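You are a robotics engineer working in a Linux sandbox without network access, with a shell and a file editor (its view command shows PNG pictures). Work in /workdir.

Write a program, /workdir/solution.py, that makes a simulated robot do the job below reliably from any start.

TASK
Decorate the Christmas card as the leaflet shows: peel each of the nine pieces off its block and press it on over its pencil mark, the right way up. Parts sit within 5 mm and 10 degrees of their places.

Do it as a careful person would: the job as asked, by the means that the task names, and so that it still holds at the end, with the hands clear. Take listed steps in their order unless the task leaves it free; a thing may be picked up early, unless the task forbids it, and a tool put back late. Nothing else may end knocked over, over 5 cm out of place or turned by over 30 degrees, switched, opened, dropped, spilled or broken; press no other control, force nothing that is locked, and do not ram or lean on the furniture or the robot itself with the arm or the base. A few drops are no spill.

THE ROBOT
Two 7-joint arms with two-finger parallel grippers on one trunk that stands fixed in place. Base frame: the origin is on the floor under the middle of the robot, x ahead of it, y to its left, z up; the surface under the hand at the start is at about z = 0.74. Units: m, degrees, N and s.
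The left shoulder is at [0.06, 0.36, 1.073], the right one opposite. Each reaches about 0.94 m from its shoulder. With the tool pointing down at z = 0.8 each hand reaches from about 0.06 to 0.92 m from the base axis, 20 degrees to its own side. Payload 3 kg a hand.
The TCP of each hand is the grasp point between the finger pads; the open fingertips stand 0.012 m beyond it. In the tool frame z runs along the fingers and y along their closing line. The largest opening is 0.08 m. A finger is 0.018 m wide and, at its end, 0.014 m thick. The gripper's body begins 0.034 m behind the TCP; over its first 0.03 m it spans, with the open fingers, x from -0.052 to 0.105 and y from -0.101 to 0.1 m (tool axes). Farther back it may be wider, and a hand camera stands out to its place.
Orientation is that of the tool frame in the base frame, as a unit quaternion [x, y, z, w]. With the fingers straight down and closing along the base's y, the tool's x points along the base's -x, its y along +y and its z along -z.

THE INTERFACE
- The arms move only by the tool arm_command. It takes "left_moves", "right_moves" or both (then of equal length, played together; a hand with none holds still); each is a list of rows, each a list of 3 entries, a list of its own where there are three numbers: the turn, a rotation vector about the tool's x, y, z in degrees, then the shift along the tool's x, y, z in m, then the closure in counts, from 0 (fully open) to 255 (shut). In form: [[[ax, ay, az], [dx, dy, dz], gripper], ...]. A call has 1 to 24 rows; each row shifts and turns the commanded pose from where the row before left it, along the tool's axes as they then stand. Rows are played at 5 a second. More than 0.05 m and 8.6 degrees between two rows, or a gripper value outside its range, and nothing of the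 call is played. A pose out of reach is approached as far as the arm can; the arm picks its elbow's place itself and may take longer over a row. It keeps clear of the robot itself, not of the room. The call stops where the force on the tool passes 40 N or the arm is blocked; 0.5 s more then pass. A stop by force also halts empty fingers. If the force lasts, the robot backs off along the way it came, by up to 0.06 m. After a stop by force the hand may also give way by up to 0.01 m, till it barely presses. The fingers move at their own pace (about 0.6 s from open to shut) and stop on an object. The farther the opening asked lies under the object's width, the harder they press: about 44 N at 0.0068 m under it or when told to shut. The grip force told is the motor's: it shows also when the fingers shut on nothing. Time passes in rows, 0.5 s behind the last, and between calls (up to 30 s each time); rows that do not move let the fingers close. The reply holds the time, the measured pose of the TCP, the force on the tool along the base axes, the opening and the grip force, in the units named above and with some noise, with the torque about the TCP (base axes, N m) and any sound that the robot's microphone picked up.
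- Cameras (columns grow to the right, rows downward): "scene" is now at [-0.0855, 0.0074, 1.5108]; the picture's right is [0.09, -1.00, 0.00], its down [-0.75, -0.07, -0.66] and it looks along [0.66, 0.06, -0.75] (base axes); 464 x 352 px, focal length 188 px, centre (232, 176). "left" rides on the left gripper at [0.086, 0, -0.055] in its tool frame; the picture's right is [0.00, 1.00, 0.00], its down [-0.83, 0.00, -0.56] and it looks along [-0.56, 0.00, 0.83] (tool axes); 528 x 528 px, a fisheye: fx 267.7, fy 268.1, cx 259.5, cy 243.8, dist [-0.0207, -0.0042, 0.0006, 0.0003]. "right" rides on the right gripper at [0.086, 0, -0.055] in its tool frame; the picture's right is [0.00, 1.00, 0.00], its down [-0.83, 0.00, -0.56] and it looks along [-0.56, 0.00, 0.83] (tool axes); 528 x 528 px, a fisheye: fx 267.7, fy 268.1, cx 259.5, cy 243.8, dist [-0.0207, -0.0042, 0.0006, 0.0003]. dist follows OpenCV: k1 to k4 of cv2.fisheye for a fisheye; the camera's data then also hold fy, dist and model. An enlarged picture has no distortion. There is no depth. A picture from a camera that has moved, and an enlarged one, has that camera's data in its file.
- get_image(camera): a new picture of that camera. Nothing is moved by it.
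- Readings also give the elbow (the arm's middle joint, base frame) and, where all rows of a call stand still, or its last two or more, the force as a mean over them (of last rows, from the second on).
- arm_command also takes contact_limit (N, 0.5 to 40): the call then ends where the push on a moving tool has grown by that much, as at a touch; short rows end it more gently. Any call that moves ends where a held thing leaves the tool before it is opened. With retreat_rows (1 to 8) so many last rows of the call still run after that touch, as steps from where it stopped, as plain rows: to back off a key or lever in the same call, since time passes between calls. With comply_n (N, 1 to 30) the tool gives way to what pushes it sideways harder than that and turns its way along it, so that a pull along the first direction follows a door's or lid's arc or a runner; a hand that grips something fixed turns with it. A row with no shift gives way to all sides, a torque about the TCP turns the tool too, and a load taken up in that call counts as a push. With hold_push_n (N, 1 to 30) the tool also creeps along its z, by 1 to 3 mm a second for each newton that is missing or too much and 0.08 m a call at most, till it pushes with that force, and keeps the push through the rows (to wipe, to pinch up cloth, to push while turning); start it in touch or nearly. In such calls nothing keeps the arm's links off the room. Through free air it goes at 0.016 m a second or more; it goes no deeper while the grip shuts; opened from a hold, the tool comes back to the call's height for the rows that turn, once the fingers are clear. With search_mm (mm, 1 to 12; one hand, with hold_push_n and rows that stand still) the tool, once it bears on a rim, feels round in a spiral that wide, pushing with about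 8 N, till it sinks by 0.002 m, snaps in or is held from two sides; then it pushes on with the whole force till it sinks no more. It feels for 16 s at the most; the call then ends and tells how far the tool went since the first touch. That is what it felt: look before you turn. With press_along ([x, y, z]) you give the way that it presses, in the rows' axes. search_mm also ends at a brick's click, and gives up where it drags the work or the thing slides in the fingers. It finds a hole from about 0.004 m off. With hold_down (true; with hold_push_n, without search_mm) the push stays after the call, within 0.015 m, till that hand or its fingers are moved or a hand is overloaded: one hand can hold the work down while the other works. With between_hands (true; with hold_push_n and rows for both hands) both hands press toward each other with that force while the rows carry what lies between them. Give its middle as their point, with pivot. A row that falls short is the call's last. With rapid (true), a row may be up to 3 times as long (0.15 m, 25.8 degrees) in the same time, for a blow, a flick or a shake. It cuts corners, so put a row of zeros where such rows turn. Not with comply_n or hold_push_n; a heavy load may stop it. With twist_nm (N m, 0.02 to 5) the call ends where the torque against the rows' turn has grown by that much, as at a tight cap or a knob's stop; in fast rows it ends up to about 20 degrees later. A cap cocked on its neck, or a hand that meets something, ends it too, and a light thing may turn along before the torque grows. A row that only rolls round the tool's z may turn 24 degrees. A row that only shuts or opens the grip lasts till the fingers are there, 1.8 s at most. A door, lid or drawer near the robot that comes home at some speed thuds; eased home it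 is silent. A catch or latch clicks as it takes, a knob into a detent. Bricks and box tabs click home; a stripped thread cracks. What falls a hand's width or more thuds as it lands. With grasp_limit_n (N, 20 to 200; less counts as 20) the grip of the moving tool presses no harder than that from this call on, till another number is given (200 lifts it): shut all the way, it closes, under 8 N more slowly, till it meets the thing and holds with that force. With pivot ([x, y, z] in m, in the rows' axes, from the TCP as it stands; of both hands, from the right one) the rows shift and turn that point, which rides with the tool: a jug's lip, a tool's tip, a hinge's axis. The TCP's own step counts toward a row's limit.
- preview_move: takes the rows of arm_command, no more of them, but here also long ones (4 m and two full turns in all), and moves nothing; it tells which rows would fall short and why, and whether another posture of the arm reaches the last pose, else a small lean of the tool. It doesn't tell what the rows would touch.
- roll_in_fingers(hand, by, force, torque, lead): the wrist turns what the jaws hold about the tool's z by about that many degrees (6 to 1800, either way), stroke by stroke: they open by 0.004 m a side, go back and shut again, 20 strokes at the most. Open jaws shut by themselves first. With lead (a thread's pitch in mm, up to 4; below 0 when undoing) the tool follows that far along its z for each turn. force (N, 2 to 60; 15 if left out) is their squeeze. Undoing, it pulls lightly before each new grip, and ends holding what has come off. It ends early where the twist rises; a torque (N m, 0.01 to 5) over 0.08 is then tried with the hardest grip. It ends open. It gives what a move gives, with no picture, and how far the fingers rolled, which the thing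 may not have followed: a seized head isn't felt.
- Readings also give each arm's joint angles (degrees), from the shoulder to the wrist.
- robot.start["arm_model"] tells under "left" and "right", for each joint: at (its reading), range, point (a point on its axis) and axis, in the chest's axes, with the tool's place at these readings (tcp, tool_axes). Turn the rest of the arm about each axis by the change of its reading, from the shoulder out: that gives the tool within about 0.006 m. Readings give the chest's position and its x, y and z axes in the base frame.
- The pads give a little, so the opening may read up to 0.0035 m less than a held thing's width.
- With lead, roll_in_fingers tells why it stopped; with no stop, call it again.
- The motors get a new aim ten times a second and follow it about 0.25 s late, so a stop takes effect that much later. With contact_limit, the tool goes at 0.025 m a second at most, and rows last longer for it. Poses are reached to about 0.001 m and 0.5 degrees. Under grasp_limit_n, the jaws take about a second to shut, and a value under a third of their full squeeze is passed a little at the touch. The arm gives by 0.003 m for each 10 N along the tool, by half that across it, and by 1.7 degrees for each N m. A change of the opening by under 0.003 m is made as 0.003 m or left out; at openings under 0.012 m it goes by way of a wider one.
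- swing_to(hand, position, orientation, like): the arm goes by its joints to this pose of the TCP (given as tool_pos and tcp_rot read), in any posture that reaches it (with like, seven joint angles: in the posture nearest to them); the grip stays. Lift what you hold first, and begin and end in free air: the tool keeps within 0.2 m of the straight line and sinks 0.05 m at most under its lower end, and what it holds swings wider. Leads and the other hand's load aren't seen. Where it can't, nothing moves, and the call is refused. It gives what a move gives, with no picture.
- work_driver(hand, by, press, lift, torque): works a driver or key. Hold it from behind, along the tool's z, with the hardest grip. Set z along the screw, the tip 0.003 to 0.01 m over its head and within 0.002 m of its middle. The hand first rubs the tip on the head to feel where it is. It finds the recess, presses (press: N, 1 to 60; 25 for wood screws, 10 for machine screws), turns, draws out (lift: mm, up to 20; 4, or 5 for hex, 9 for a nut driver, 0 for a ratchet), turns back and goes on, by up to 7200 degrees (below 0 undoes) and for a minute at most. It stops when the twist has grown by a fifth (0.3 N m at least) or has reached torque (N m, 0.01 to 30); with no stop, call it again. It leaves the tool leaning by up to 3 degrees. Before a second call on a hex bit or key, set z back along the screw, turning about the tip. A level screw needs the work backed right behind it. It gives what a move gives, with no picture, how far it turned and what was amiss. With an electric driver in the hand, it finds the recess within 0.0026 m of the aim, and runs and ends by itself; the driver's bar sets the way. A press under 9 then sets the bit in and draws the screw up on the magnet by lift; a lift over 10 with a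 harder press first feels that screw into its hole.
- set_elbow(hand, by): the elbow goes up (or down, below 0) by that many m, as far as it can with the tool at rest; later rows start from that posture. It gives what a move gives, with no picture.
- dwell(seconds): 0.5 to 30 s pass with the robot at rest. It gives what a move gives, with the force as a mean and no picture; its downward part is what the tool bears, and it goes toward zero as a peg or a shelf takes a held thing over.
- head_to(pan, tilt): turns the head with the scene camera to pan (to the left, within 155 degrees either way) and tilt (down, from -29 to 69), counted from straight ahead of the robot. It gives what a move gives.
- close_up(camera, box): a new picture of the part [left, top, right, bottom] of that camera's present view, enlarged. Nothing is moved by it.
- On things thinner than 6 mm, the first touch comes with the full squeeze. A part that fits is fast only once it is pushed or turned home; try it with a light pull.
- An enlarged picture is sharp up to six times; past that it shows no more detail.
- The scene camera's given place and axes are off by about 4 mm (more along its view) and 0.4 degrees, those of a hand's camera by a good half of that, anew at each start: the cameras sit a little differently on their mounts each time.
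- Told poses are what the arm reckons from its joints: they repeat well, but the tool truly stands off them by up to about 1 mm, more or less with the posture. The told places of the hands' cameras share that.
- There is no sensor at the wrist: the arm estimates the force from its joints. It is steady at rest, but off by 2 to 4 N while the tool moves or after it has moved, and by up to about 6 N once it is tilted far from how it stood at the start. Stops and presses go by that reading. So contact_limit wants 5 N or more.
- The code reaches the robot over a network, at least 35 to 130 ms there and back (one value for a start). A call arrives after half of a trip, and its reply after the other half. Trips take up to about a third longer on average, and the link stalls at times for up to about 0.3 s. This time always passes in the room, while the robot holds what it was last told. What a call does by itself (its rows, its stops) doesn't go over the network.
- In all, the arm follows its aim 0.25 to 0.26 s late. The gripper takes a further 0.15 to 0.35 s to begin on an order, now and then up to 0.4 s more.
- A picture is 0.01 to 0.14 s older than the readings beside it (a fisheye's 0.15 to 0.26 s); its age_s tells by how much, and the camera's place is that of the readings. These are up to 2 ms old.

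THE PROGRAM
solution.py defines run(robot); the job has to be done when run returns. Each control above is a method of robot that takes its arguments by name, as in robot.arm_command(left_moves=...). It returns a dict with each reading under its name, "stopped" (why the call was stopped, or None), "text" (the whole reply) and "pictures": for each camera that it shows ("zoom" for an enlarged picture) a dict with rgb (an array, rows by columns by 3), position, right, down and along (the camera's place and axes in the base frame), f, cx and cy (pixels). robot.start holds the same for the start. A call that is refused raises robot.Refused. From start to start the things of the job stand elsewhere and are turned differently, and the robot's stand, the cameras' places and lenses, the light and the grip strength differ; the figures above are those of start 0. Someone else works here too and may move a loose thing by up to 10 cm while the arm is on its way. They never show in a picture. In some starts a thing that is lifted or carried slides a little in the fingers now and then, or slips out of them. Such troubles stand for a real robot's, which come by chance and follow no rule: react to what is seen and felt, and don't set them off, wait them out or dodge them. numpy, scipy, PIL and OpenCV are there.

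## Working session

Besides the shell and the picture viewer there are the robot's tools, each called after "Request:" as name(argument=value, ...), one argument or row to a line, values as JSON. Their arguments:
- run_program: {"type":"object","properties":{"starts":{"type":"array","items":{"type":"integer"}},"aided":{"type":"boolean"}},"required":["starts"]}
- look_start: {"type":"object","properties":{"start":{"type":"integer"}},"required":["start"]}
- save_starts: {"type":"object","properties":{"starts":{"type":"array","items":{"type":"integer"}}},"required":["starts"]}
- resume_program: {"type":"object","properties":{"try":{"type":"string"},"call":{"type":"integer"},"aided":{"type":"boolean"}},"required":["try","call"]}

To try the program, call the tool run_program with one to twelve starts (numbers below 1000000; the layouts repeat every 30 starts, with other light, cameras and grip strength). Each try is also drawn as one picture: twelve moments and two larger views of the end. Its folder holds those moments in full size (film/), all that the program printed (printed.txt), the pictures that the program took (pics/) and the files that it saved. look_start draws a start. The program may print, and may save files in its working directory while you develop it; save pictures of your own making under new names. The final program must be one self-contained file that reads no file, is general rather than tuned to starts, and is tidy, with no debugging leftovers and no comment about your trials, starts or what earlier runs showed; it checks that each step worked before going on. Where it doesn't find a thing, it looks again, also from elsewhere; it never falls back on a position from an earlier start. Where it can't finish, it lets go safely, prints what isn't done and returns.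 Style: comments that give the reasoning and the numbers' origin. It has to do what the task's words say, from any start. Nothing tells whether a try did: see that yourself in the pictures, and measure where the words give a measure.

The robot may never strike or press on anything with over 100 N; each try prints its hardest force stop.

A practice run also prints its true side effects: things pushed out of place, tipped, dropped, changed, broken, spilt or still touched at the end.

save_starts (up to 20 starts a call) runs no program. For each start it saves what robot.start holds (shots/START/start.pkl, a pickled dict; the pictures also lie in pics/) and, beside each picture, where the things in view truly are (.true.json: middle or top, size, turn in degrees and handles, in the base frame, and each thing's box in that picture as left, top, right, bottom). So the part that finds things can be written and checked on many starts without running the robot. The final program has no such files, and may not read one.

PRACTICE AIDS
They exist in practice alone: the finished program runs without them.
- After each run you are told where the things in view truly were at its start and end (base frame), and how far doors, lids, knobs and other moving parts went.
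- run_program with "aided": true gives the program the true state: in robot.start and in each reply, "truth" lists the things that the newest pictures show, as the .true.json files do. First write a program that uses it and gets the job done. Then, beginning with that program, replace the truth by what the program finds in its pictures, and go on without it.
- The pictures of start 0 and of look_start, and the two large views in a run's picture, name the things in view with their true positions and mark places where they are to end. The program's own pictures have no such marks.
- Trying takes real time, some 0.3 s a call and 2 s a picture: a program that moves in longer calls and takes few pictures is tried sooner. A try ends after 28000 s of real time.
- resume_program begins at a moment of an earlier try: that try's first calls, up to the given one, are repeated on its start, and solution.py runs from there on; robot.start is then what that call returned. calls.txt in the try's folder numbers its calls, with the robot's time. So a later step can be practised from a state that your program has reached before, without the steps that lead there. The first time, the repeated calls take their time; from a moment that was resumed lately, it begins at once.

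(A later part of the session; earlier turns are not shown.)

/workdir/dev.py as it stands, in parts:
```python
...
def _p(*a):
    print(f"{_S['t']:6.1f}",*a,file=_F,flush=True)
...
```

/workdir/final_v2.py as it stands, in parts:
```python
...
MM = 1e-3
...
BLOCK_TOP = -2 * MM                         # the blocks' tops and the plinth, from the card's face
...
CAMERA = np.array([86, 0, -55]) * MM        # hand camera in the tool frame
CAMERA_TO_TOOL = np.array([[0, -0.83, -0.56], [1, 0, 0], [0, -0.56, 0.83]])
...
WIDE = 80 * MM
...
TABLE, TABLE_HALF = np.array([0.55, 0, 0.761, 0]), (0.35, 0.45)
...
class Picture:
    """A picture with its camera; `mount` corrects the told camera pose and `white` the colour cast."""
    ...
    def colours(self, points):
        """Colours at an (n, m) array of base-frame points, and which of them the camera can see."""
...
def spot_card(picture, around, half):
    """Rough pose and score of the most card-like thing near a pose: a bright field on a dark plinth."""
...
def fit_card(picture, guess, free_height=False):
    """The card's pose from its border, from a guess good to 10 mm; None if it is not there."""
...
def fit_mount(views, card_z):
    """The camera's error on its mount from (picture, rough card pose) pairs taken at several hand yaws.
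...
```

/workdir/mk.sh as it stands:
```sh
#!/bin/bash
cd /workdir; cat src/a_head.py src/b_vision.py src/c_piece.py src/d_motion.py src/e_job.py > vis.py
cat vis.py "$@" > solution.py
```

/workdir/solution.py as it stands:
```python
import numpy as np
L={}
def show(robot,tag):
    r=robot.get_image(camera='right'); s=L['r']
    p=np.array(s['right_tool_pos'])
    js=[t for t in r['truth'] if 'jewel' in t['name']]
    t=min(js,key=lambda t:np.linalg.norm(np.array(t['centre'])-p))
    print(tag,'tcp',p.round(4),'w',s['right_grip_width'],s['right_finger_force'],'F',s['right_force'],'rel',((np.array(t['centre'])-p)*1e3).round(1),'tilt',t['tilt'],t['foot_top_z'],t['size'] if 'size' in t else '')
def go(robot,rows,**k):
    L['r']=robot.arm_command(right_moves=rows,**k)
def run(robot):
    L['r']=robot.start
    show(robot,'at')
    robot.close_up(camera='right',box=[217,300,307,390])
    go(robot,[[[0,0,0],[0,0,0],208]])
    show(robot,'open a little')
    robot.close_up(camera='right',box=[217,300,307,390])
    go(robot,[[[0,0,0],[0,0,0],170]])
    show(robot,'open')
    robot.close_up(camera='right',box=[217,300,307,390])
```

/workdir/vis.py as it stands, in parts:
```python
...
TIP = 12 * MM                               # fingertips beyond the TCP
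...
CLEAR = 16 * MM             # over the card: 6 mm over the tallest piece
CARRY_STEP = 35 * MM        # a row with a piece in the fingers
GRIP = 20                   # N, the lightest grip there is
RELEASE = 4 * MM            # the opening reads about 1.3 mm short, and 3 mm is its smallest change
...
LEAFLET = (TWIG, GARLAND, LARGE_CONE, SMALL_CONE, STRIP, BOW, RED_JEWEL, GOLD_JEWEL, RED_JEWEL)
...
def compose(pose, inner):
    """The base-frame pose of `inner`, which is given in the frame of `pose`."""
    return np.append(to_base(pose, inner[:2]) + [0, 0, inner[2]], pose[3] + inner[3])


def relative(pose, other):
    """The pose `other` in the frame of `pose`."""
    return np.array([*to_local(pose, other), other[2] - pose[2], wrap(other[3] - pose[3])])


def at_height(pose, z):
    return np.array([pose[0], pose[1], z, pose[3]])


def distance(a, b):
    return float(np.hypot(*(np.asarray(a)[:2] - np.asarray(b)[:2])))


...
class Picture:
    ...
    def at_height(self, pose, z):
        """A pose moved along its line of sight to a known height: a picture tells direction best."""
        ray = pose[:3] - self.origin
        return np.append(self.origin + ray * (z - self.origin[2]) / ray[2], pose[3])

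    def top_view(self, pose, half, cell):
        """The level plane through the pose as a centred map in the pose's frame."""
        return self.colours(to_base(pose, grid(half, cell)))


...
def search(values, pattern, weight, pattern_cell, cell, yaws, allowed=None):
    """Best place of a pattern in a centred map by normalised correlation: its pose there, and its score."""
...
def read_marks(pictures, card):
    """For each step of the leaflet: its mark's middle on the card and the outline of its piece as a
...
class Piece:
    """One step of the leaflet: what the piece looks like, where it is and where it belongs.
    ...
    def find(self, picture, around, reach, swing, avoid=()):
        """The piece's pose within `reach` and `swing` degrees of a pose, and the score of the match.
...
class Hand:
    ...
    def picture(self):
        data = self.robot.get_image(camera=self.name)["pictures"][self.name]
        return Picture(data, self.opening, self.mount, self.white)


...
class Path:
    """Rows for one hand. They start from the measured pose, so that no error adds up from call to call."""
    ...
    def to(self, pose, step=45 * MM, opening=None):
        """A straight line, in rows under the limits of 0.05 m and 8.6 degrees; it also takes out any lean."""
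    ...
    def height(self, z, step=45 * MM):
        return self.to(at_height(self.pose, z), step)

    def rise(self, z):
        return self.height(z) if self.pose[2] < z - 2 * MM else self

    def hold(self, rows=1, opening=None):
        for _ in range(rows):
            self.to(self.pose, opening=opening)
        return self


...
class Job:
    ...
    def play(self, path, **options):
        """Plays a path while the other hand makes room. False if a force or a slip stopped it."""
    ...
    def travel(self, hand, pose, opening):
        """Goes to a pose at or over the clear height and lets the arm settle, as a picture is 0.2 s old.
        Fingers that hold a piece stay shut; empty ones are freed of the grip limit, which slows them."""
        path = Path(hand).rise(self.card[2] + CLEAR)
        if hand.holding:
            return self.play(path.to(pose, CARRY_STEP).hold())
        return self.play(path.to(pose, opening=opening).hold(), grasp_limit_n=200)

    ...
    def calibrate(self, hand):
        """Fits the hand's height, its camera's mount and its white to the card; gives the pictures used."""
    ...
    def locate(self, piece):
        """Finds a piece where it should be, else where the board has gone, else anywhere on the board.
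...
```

View /workdir/v/z052.png

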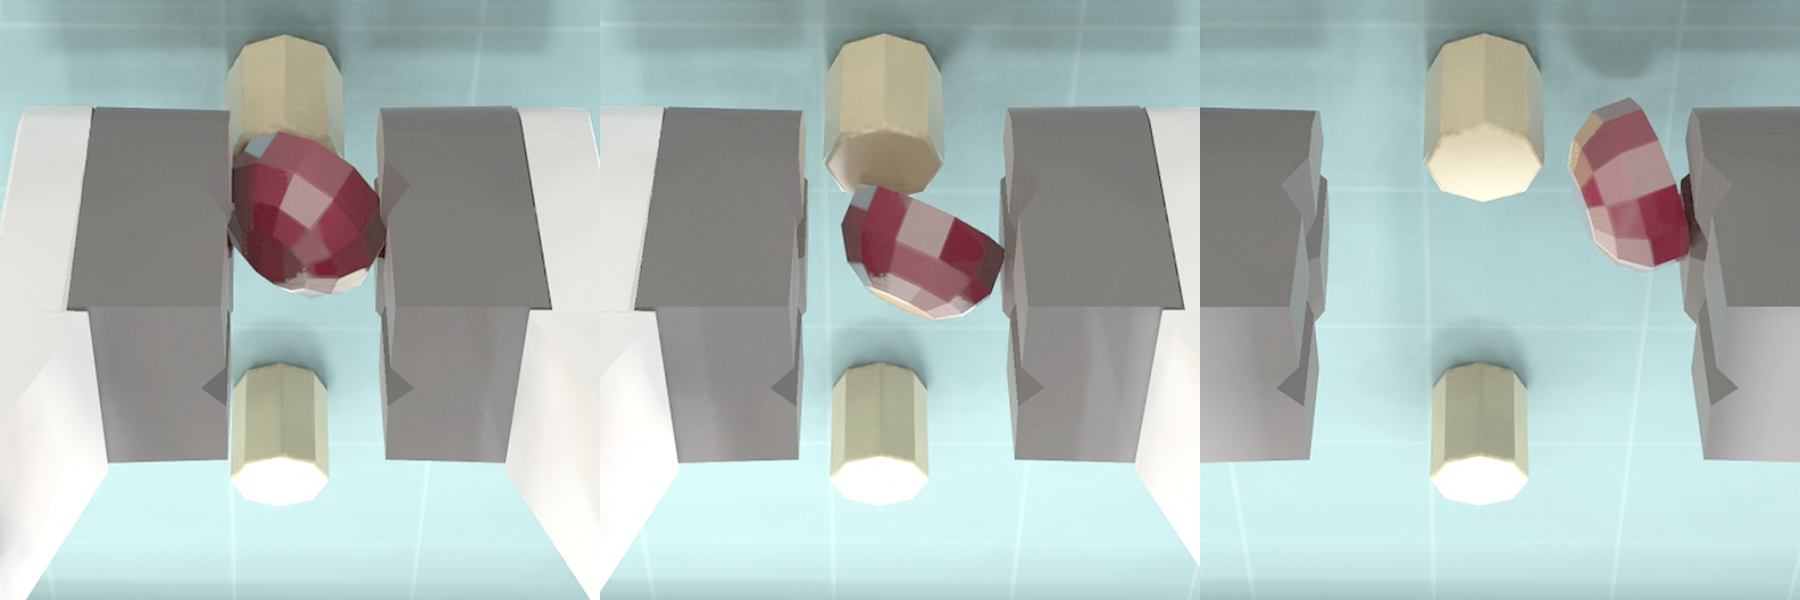

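```bash
cd /workdir && cp final_v2.py solution.py && cat runs/048_start1044/pics/002_right.json | tr -d ' \n'; echo; cat runs/052_start1044/pics/194_zoom.json | tr -d ' \n'; echo; cat > t20.py <<'E'
import json,glob,sys
from final_v2 import *
def load(f):
    d=json.load(open(f[:-4]+'.json')); d={k:(np.array(v) if isinstance(v,list) else v) for k,v in d.items()}
    d['rgb']=cv2.imread(f)[...,::-1].copy(); return d
def calib(run,name):
    fs=sorted(glob.glob(f'{run}/pics/*_{name}.png'))[1:4]
    pics=[Picture(load(f),WIDE) for f in fs]
    return pics
def tool(d):
    axes=np.column_stack([d[k] for k in('right','down','along')]); R=axes@np.linalg.inv(CAMERA_TO_TOOL); return d['position']-R@CAMERA,R
def strip(d,mount,half=70):
    p,R=tool(d); z,y=np.meshgrid(np.arange(-6,16,.1),np.arange(-half,half+.01,.1),indexing='ij')
    pts=np.stack([np.full(z.shape,9.),y,z],-1)*MM@R.T+p
    return Picture(d,None,mount).colours(pts)[0]
if __name__=='__main__':
    rows=[]
    for run in sorted(glob.glob('runs/04[78]_*'))[-6:]:
        pics=calib(run,'right')
        c=spot_card(pics[0],TABLE,TABLE_HALF)[0]; c=fit_card(pics[0],c,True); z=c[2]
        views=[(p,fit_card(p,c,True)) for p in pics]
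        mount,card,miss=fit_mount(views,z)
        print(run,(mount[:3]*1e3).round(1),np.degrees(mount[3:]).round(2),card.round(4),round(miss*1e3,2))
        for p in pics[1:2]:
            im=strip(p.data,mount); im=(255*(im/255)**.6).astype(np.uint8)[...,::-1].copy()
            for y in(-54.7,-40,40,54.7): cv2.line(im,(int(700+y*10),0),(int(700+y*10),219),(0,255,0),1)
            rows.append(im)
    cv2.imwrite('v/fing.png',np.vstack(rows))
E
python t20.py
```

```text
{"position":[0.4101,0.0659,0.9614],"right":[-0.0011,1.0,-0.0012],"down":[0.8266,0.0016,0.5628],"along":[0.5628,-0.0004,-0.8266],"f":267.7,"cx":259.5,"cy":243.8,"fy":268.1,"dist":[-0.0207,-0.0042,0.0006,0.0003],"model":"fisheye","age_s":0.177}
{"position":[0.5021,-0.2108,0.8267],"right":[-1.0,-0.0068,-0.0031],"down":[-0.0073,0.8268,0.5625],"along":[-0.0013,0.5625,-0.8268],"f":1298.7,"cx":249.6,"cy":-276.8,"age_s":0.17}
runs/048_start1039 [ 0.1 -0.  -0.7] [ 0.05 -0.14  0.02] [ 0.559  -0.0894  0.7642 -0.0048] 0.16
runs/048_start1040 [-1.2 -2.3 -0.8] [-0.51  0.37  0.01] [0.6091 0.061  0.7599 0.0272] 0.22
runs/048_start1041 [-2.4  0.7  0.6] [ 0.03  0.74 -0.21] [0.5091 0.0101 0.7653 0.6384] 0.3
runs/048_start1042 [-0.7 -2.5 -0.4] [-0.53  0.62 -0.02] [0.4596 0.0093 0.7591 0.1503] 0.29
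runs/048_start1043 [ 1.3 -1.4 -1. ] [-0.38 -0.01  0.06] [ 0.5603 -0.0414  0.7606 -0.2173] 0.21
runs/048_start1044 [-2.7 -4.5 -2.6] [-0.24  0.54 -0.16] [0.4593 0.0597 0.7581 0.3683] 0.22
```

View /workdir/v/fing.png

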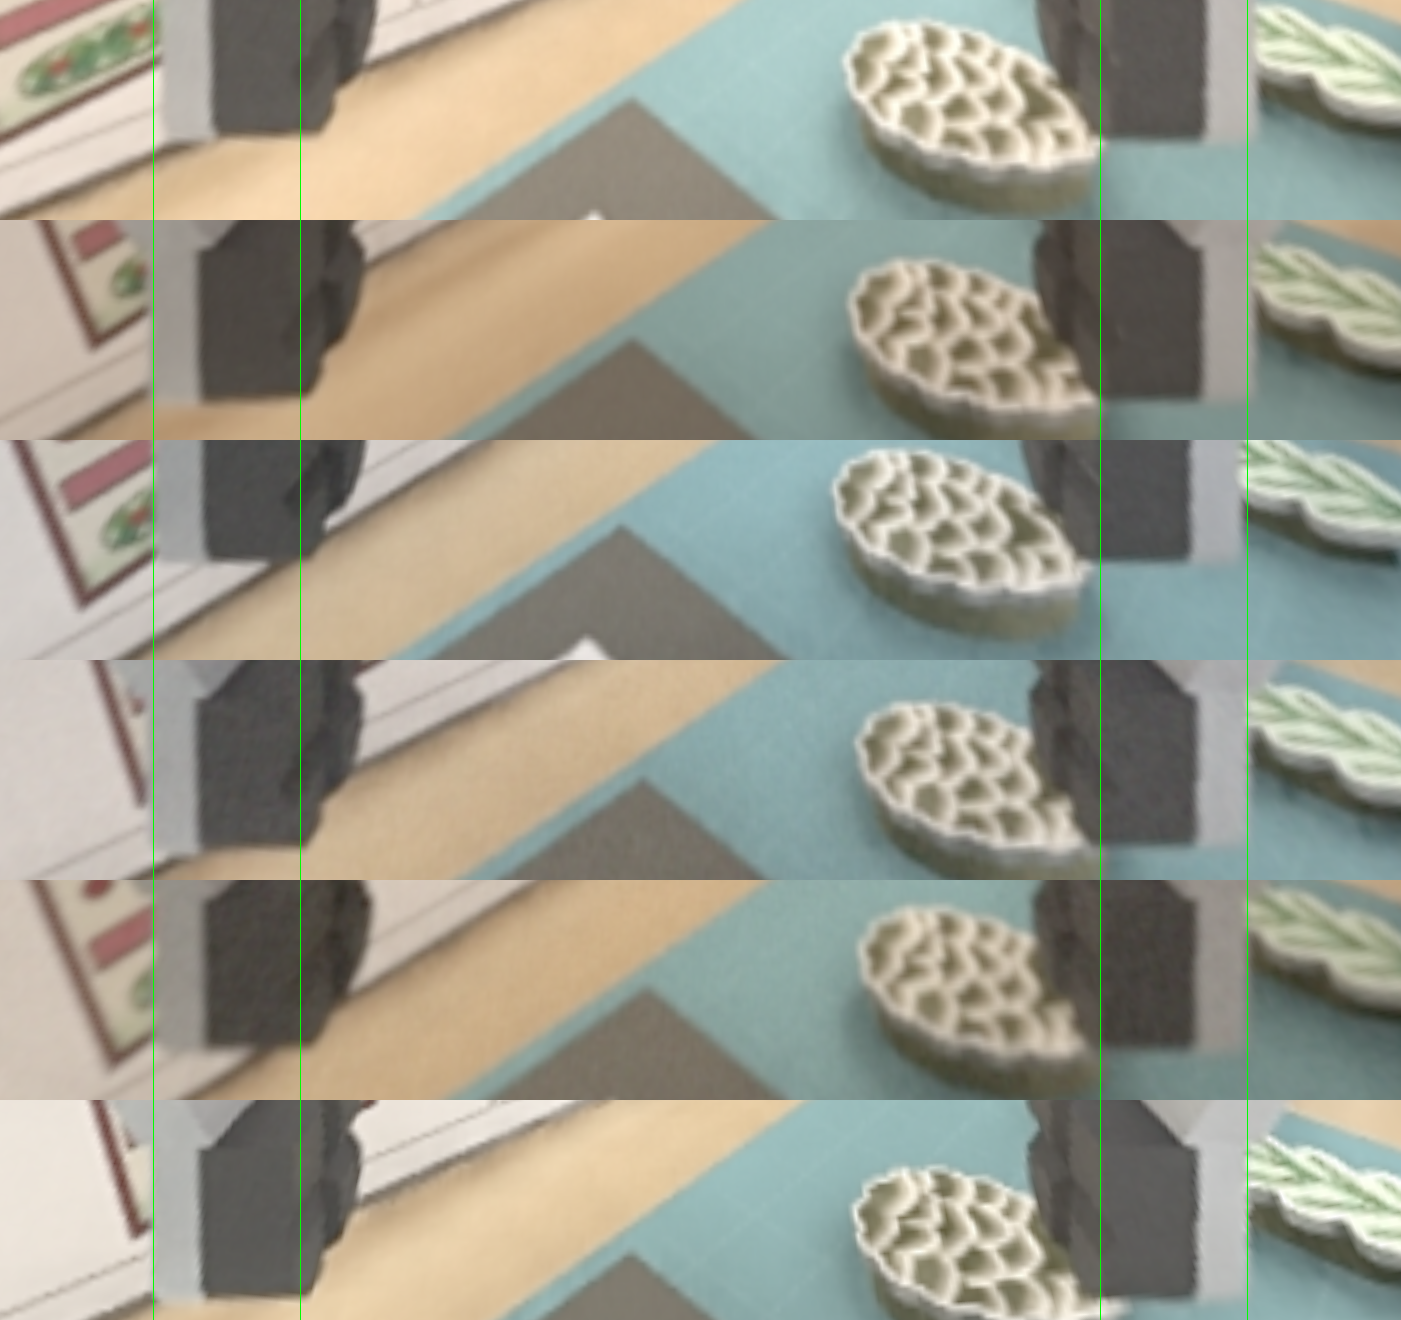

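```bash
cd /workdir && cat > t21.py <<'E'
from t20 import *
run='runs/048_start1044'
pics=calib(run,'right')
c=spot_card(pics[0],TABLE,TABLE_HALF)[0]; c=fit_card(pics[0],c,True); z=c[2]
mount,card,miss=fit_mount([(p,fit_card(p,c,True)) for p in pics],z)
rgb,seen=Picture(pics[-1].data,WIDE,mount).top_view(card,CARD_HALF,MM); white=np.median(rgb[seen],axis=0); white/=white.mean()
pics=[Picture(p.data,WIDE,mount,white) for p in pics]
marks=read_marks(pics,card); P=Piece(RED_JEWEL,*marks[8])
print('card',card)
for n,y in (('155',-0.17),('155',-0.125),('171',-0.125),('187',-0.125)):
    d=load(f'{run}/pics/{n}_right.png'); pic=Picture(d,WIDE,mount,white)
    pose,s=P.find(pic,np.array([0.504,y,card[2]+BLOCK_TOP,0]),10*MM,15); print(n,pose.round(4),round(s,2),'tool',tool(d)[0].round(4),tool(d)[1][:,2].round(4))
for n in ('153_left','169_right','185_right','192_right'):
    d=load(f'{run}/pics/{n}.png')
    if 'right' in n: print(n,fit_card(Picture(d,WIDE if n!='192_right' else 0.011,mount,white),card).round(4))
E
python t21.py
python - <<'E'
import re,glob,numpy as np
# arrival error of the guarded descent, along and across the closing line
E=[]
for f in sorted(glob.glob('/workdir/runs/04[456]*/log.txt')):
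    for l in open(f):
        m=re.search(r'play r \d+ \(([-\d. ]+)\) err \(([-\d. ]+)\)',l)
        if m and "'contact_limit': 8" in l and 'STOP' not in l: E.append(np.array(m[2].split(),float))
E=np.array(E); print(len(E),E.mean(0).round(2),E.std(0).round(2),abs(E).max(0))
E
```

```text
card [0.45932084 0.0596693  0.7581195  0.36826555]
155 [ 0.5042 -0.1699  0.7561  0.    ] 0.97 tool [ 0.505  -0.1076  0.8364] [ 0.0034 -0.005  -0.9988]
155 [ 0.5041 -0.1241  0.7561  0.    ] 0.94 tool [ 0.505  -0.1076  0.8364] [ 0.0034 -0.005  -0.9988]
171 [ 0.5046 -0.1248  0.7561  0.    ] 0.98 tool [ 0.5041 -0.0198  0.8363] [ 0.0014  0.0017 -0.9987]
187 [ 0.5027 -0.1249  0.7561  0.    ] 0.97 tool [ 0.5035 -0.0653  0.8373] [ 2.200e-03 -9.000e-04 -9.988e-01]
169_right [0.4598 0.0604 0.7581 0.365 ]
185_right [0.4596 0.0606 0.7581 0.3281]
192_right [0.4586 0.0607 0.7581 0.0869]
221 [0.14 0.12 0.13 0.  ] [0.39 0.39 0.53 0.17] [1.3 1.6 2.2 0.4]
```

```bash
cd /workdir && cat >> t21.py <<'E'
ims=[]
for n in ('155','171','187'):
    d=load(f'{run}/pics/{n}_right.png'); pic=Picture(d,WIDE,mount,white)
    c=fit_card(pic,card); print(n,None if c is None else c.round(4),d['age_s'])
    rgb,_=pic.top_view(np.array([0.5045,-0.125,card[2]+BLOCK_TOP+0.5*MM,0]),(14*MM,14*MM),0.07*MM)
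    im=np.clip(rgb*1.6,0,255).astype(np.uint8)[...,::-1].copy(); k=len(im)//2
    cv2.circle(im,(k,k),int(6/.07),(0,255,0),1); cv2.line(im,(0,k),(2*k,k),(0,255,0),1); ims.append(im)
cv2.imwrite('v/j.png',np.hstack(ims))
E
python t21.py | tail -3
```

```text
155 [0.4589 0.0597 0.7581 0.1425] 0.164
171 [0.4591 0.0597 0.7581 0.1271] 0.19
187 [ 0.4589  0.0601  0.7581 -0.1512] 0.182
```

View /workdir/v/j.png

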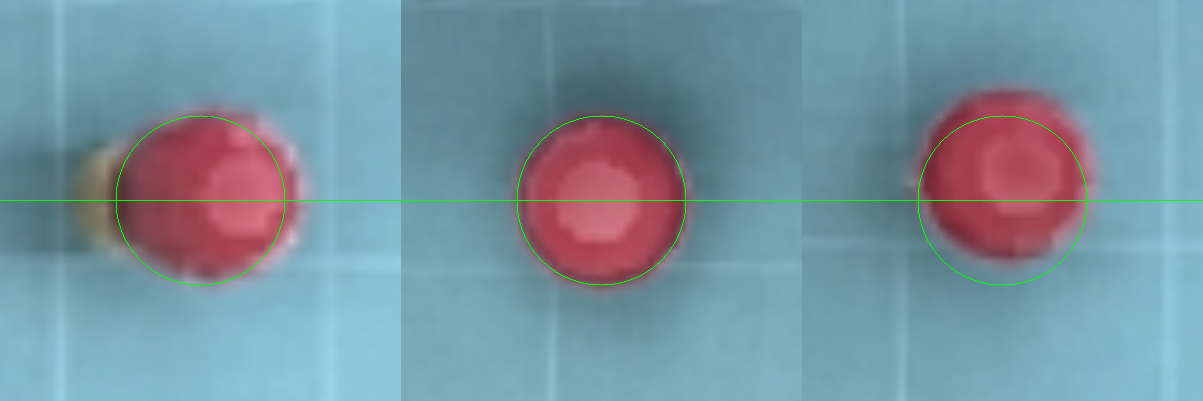

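```bash
cd /workdir && cat > solution.py <<'E'
import time
def run(robot):
    for k in range(5):
        r=robot.get_image(camera='right'); p=r['pictures']['right']
        print(k,p['position'],p['along'],p['right'],p.get('age_s'),[t['centre'] for t in r['truth'] if 'red jewel' in t['name']])
        time.sleep(0.15*k)
    robot.close_up(camera='right',box=[217,100,307,190])
E
```

```text
(no output)
```

Request:
resume_program(
  try="048_start1044",
  call=158,
  aided=true,
)

```text
start 1044: the program ran to its end; ended at 217 s after 6 calls; force stops 0; side effects: none; picture: runs/053_start1044/film.png
truly, at the start (base frame, m): fir twig middle [0.49, 0.275, 0.761], turned -90.0 degrees; holly garland middle [0.365, -0.125, 0.761], turned -90.0 degrees; large pine cone middle [0.52, 0.205, 0.761], turned -110.0 degrees; small pine cone middle [0.43, 0.205, 0.761], turned -65.0 degrees; greeting strip middle [0.43, -0.125, 0.761], turned -84.0 degrees; wired ribbon bow middle [0.36, 0.24, 0.764], turned -100.0 degrees; red jewel middle [0.505, -0.125, 0.762], turned -90.0 degrees; gold jewel middle [0.505, -0.08, 0.762], turned -90.0 degrees; red jewel middle [0.505, -0.17, 0.762], turned -90.0 degrees; leaflet middle [0.749, 0.111, 0.873], turned -84.0 degrees; card blank middle [0.46, 0.06, 0.76], turned -90.0 degrees; teal project board middle [0.45, 0.06, 0.751], turned -90.0 degrees
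truly, at the end (base frame, m): fir twig middle [0.491, 0.103, 0.763], turned -88.0 degrees; holly garland middle [0.392, 0.06, 0.763], turned -90.0 degrees; large pine cone middle [0.469, 0.056, 0.763], turned -90.0 degrees; small pine cone middle [0.522, 0.057, 0.763], turned -91.0 degrees; greeting strip middle [0.423, 0.037, 0.763], turned -91.0 degrees; wired ribbon bow middle [0.422, 0.098, 0.766], turned -90.0 degrees; red jewel middle [0.504, -0.124, 0.762], turned -90.0 degrees; gold jewel middle [0.488, 0.016, 0.764], turned -91.0 degrees; red jewel middle [0.521, 0.019, 0.764], turned -90.0 degrees; card blank middle [0.46, 0.061, 0.76], turned -90.0 degrees; teal project board middle [0.45, 0.061, 0.751], turned -90.0 degrees; leaflet middle [0.749, 0.111, 0.873], turned -84.0 degrees; folded red t-shirt middle [0.445, 0.755, 0.771], turned -89.0 degrees; folded red t-shirt middle [0.455, 0.759, 0.75], turned -91.0 degrees
0 [ 0.503  -0.151   0.8922] [ 0.0043  0.5585 -0.8295] [-1.      0.0045 -0.0022] 0.182 [[0.504, -0.124, 0.762], [0.521, 0.019, 0.764]]
1 [ 0.503  -0.151   0.8921] [ 0.0041  0.558  -0.8298] [-1.      0.0045 -0.002 ] 0.186 [[0.504, -0.124, 0.762], [0.521, 0.019, 0.764]]
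2 [ 0.5031 -0.151   0.8922] [ 0.0041  0.5576 -0.8301] [-1.      0.0045 -0.002 ] 0.164 [[0.504, -0.124, 0.762], [0.521, 0.019, 0.764]]
3 [ 0.5032 -0.151   0.8921] [ 0.0039  0.5575 -0.8302] [-1.      0.0044 -0.0017] 0.182 [[0.504, -0.124, 0.762], [0.521, 0.019, 0.764]]
4 [ 0.5032 -0.1511  0.8921] [ 0.0038  0.5575 -0.8302] [-1.      0.0044 -0.0017] 0.184 [[0.504, -0.124, 0.762], [0.521, 0.019, 0.764]]
```

```bash
cd /workdir && cp final_v2.py solution.py; cat >> t21.py <<'E'
print('----')
for f in sorted(glob.glob('runs/053_start1044/pics/*_right.png')):
    d=load(f); pic=Picture(d,WIDE,mount,white)
    pose,s=P.find(pic,np.array([0.504,-0.125,card[2]+BLOCK_TOP,0]),10*MM,15); print(f[-13:],pose.round(4),round(s,2),fit_card(pic,card).round(4))
E
python t21.py | sed -n '/----/,$p'
```

```text
----
188_right.png [ 0.5027 -0.1248  0.7561  0.    ] 0.97 [ 0.4588  0.0601  0.7581 -0.1316]
189_right.png [ 0.5032 -0.1243  0.7561  0.    ] 0.98 [0.4583 0.0605 0.7581 0.0907]
190_right.png [ 0.5037 -0.1246  0.7561  0.    ] 0.97 [ 0.4587  0.0597  0.7581 -0.048 ]
191_right.png [ 0.5037 -0.1247  0.7561  0.    ] 0.97 [ 0.4587  0.0596  0.7581 -0.0626]
192_right.png [ 0.5037 -0.1248  0.7561  0.    ] 0.97 [ 0.4588  0.0594  0.7581 -0.1068]
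```

```bash
cd /workdir && cat > exp_flip3.py <<'E'

# ---------------- experiment: offset and depth of the jewel grip
def _travel(self, hand, pose, opening):
    path = Path(hand).rise(self.card[2] + CLEAR)
    if hand.holding:
        return self.play(path.to(pose, CARRY_STEP).hold(3))
    return self.play(path.to(pose, opening=opening).hold(3), grasp_limit_n=200)
Job.travel=_travel
def _decorate(self):
    hand=self.hands[0]
    marks=read_marks(self.calibrate(hand),self.card)
    self.pieces=[Piece(kind,*mark) for kind,mark in zip(LEAFLET,marks)]
    rng=np.random.default_rng(int(abs(self.card[0]*1e7+self.card[1]*1e8)))
    flip=rng.integers(2)
    for n,y,x in ((6,-0.23,0.057),(7,-0.14,0.0),(8,-0.185,-0.057)):
        piece=self.pieces[n]; piece.hand=hand; piece.place=np.array([0.045,y,BLOCK_TOP,0])
        home=np.array([x,-0.08,BLOCK_TOP,0])
        for k in range(7):
            if not self.locate(piece): _p('OUTCOME lost'); break
            if k==0: h,o=((0.8,2.0),(-1.5,2.0))[(n+flip)%2]
            else: h,o=0.5,(0,2.0)[(k+n)%2]
            o*=rng.choice([-1,1])
            piece.tried.append(np.zeros(4))
            t=compose(self.card,piece.place+[o*MM,0,h*MM,90])
            self.travel(hand,at_height(t,self.card[2]+CLEAR),26*MM)
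            self.play(Path(hand).to(at_height(t,hand.pose[2]-4*MM)).to(t,5*MM),contact_limit=8)
            errs=[relative(t,hand.pose)[[1,2]]*1e3]
            for _ in range(3):
                if abs(errs[-1]).max()<0.3: break
                self.play(Path(hand).to(t).hold()); errs.append(relative(t,hand.pose)[[1,2]]*1e3)
            e=relative(compose(self.card,piece.place),hand.pose)*1e3; z=e[2]*MM
            self.play(Path(hand).hold(opening=0),grasp_limit_n=GRIP); w=hand.opening; F=_S['last']['right_force']
            g=compose(self.card,home+[0,0,0,90])
            self.play(Path(hand).height(hand.pose[2]+4*MM,2*MM).height(g[2]+18*MM,8*MM).to(g+[0,0,0.018,0],CARRY_STEP).hold())
            hand.picture(); tr=min([t for t in _S['truth'] if 'jewel' in t['name']],key=lambda t:distance(t['centre'],hand.pose))
            _p('OUTCOME',k,'h',h,'o',o,'e',round(e[0],1),'z',round(e[2],1),'w',round(w*1e3,1),round(hand.opening*1e3,1),'tilt',tr['tilt'],'up',round((tr['centre'][2]-hand.pose[2]-hand.tip+TIP)*1e3,1),'F',F[0],F[2],'errs',np.round(errs,1).tolist())
            if hand.holding: self.play(Path(hand).to(g+[0,0,max(z,0),0],4.5*MM).hold(opening=hand.opening+RELEASE))
            piece.place=home
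            if tr['tilt']>60: return
Job.decorate=_decorate
E
./mk.sh dev.py exp_flip3.py; python -m py_compile solution.py
```

```text
(no output)
```

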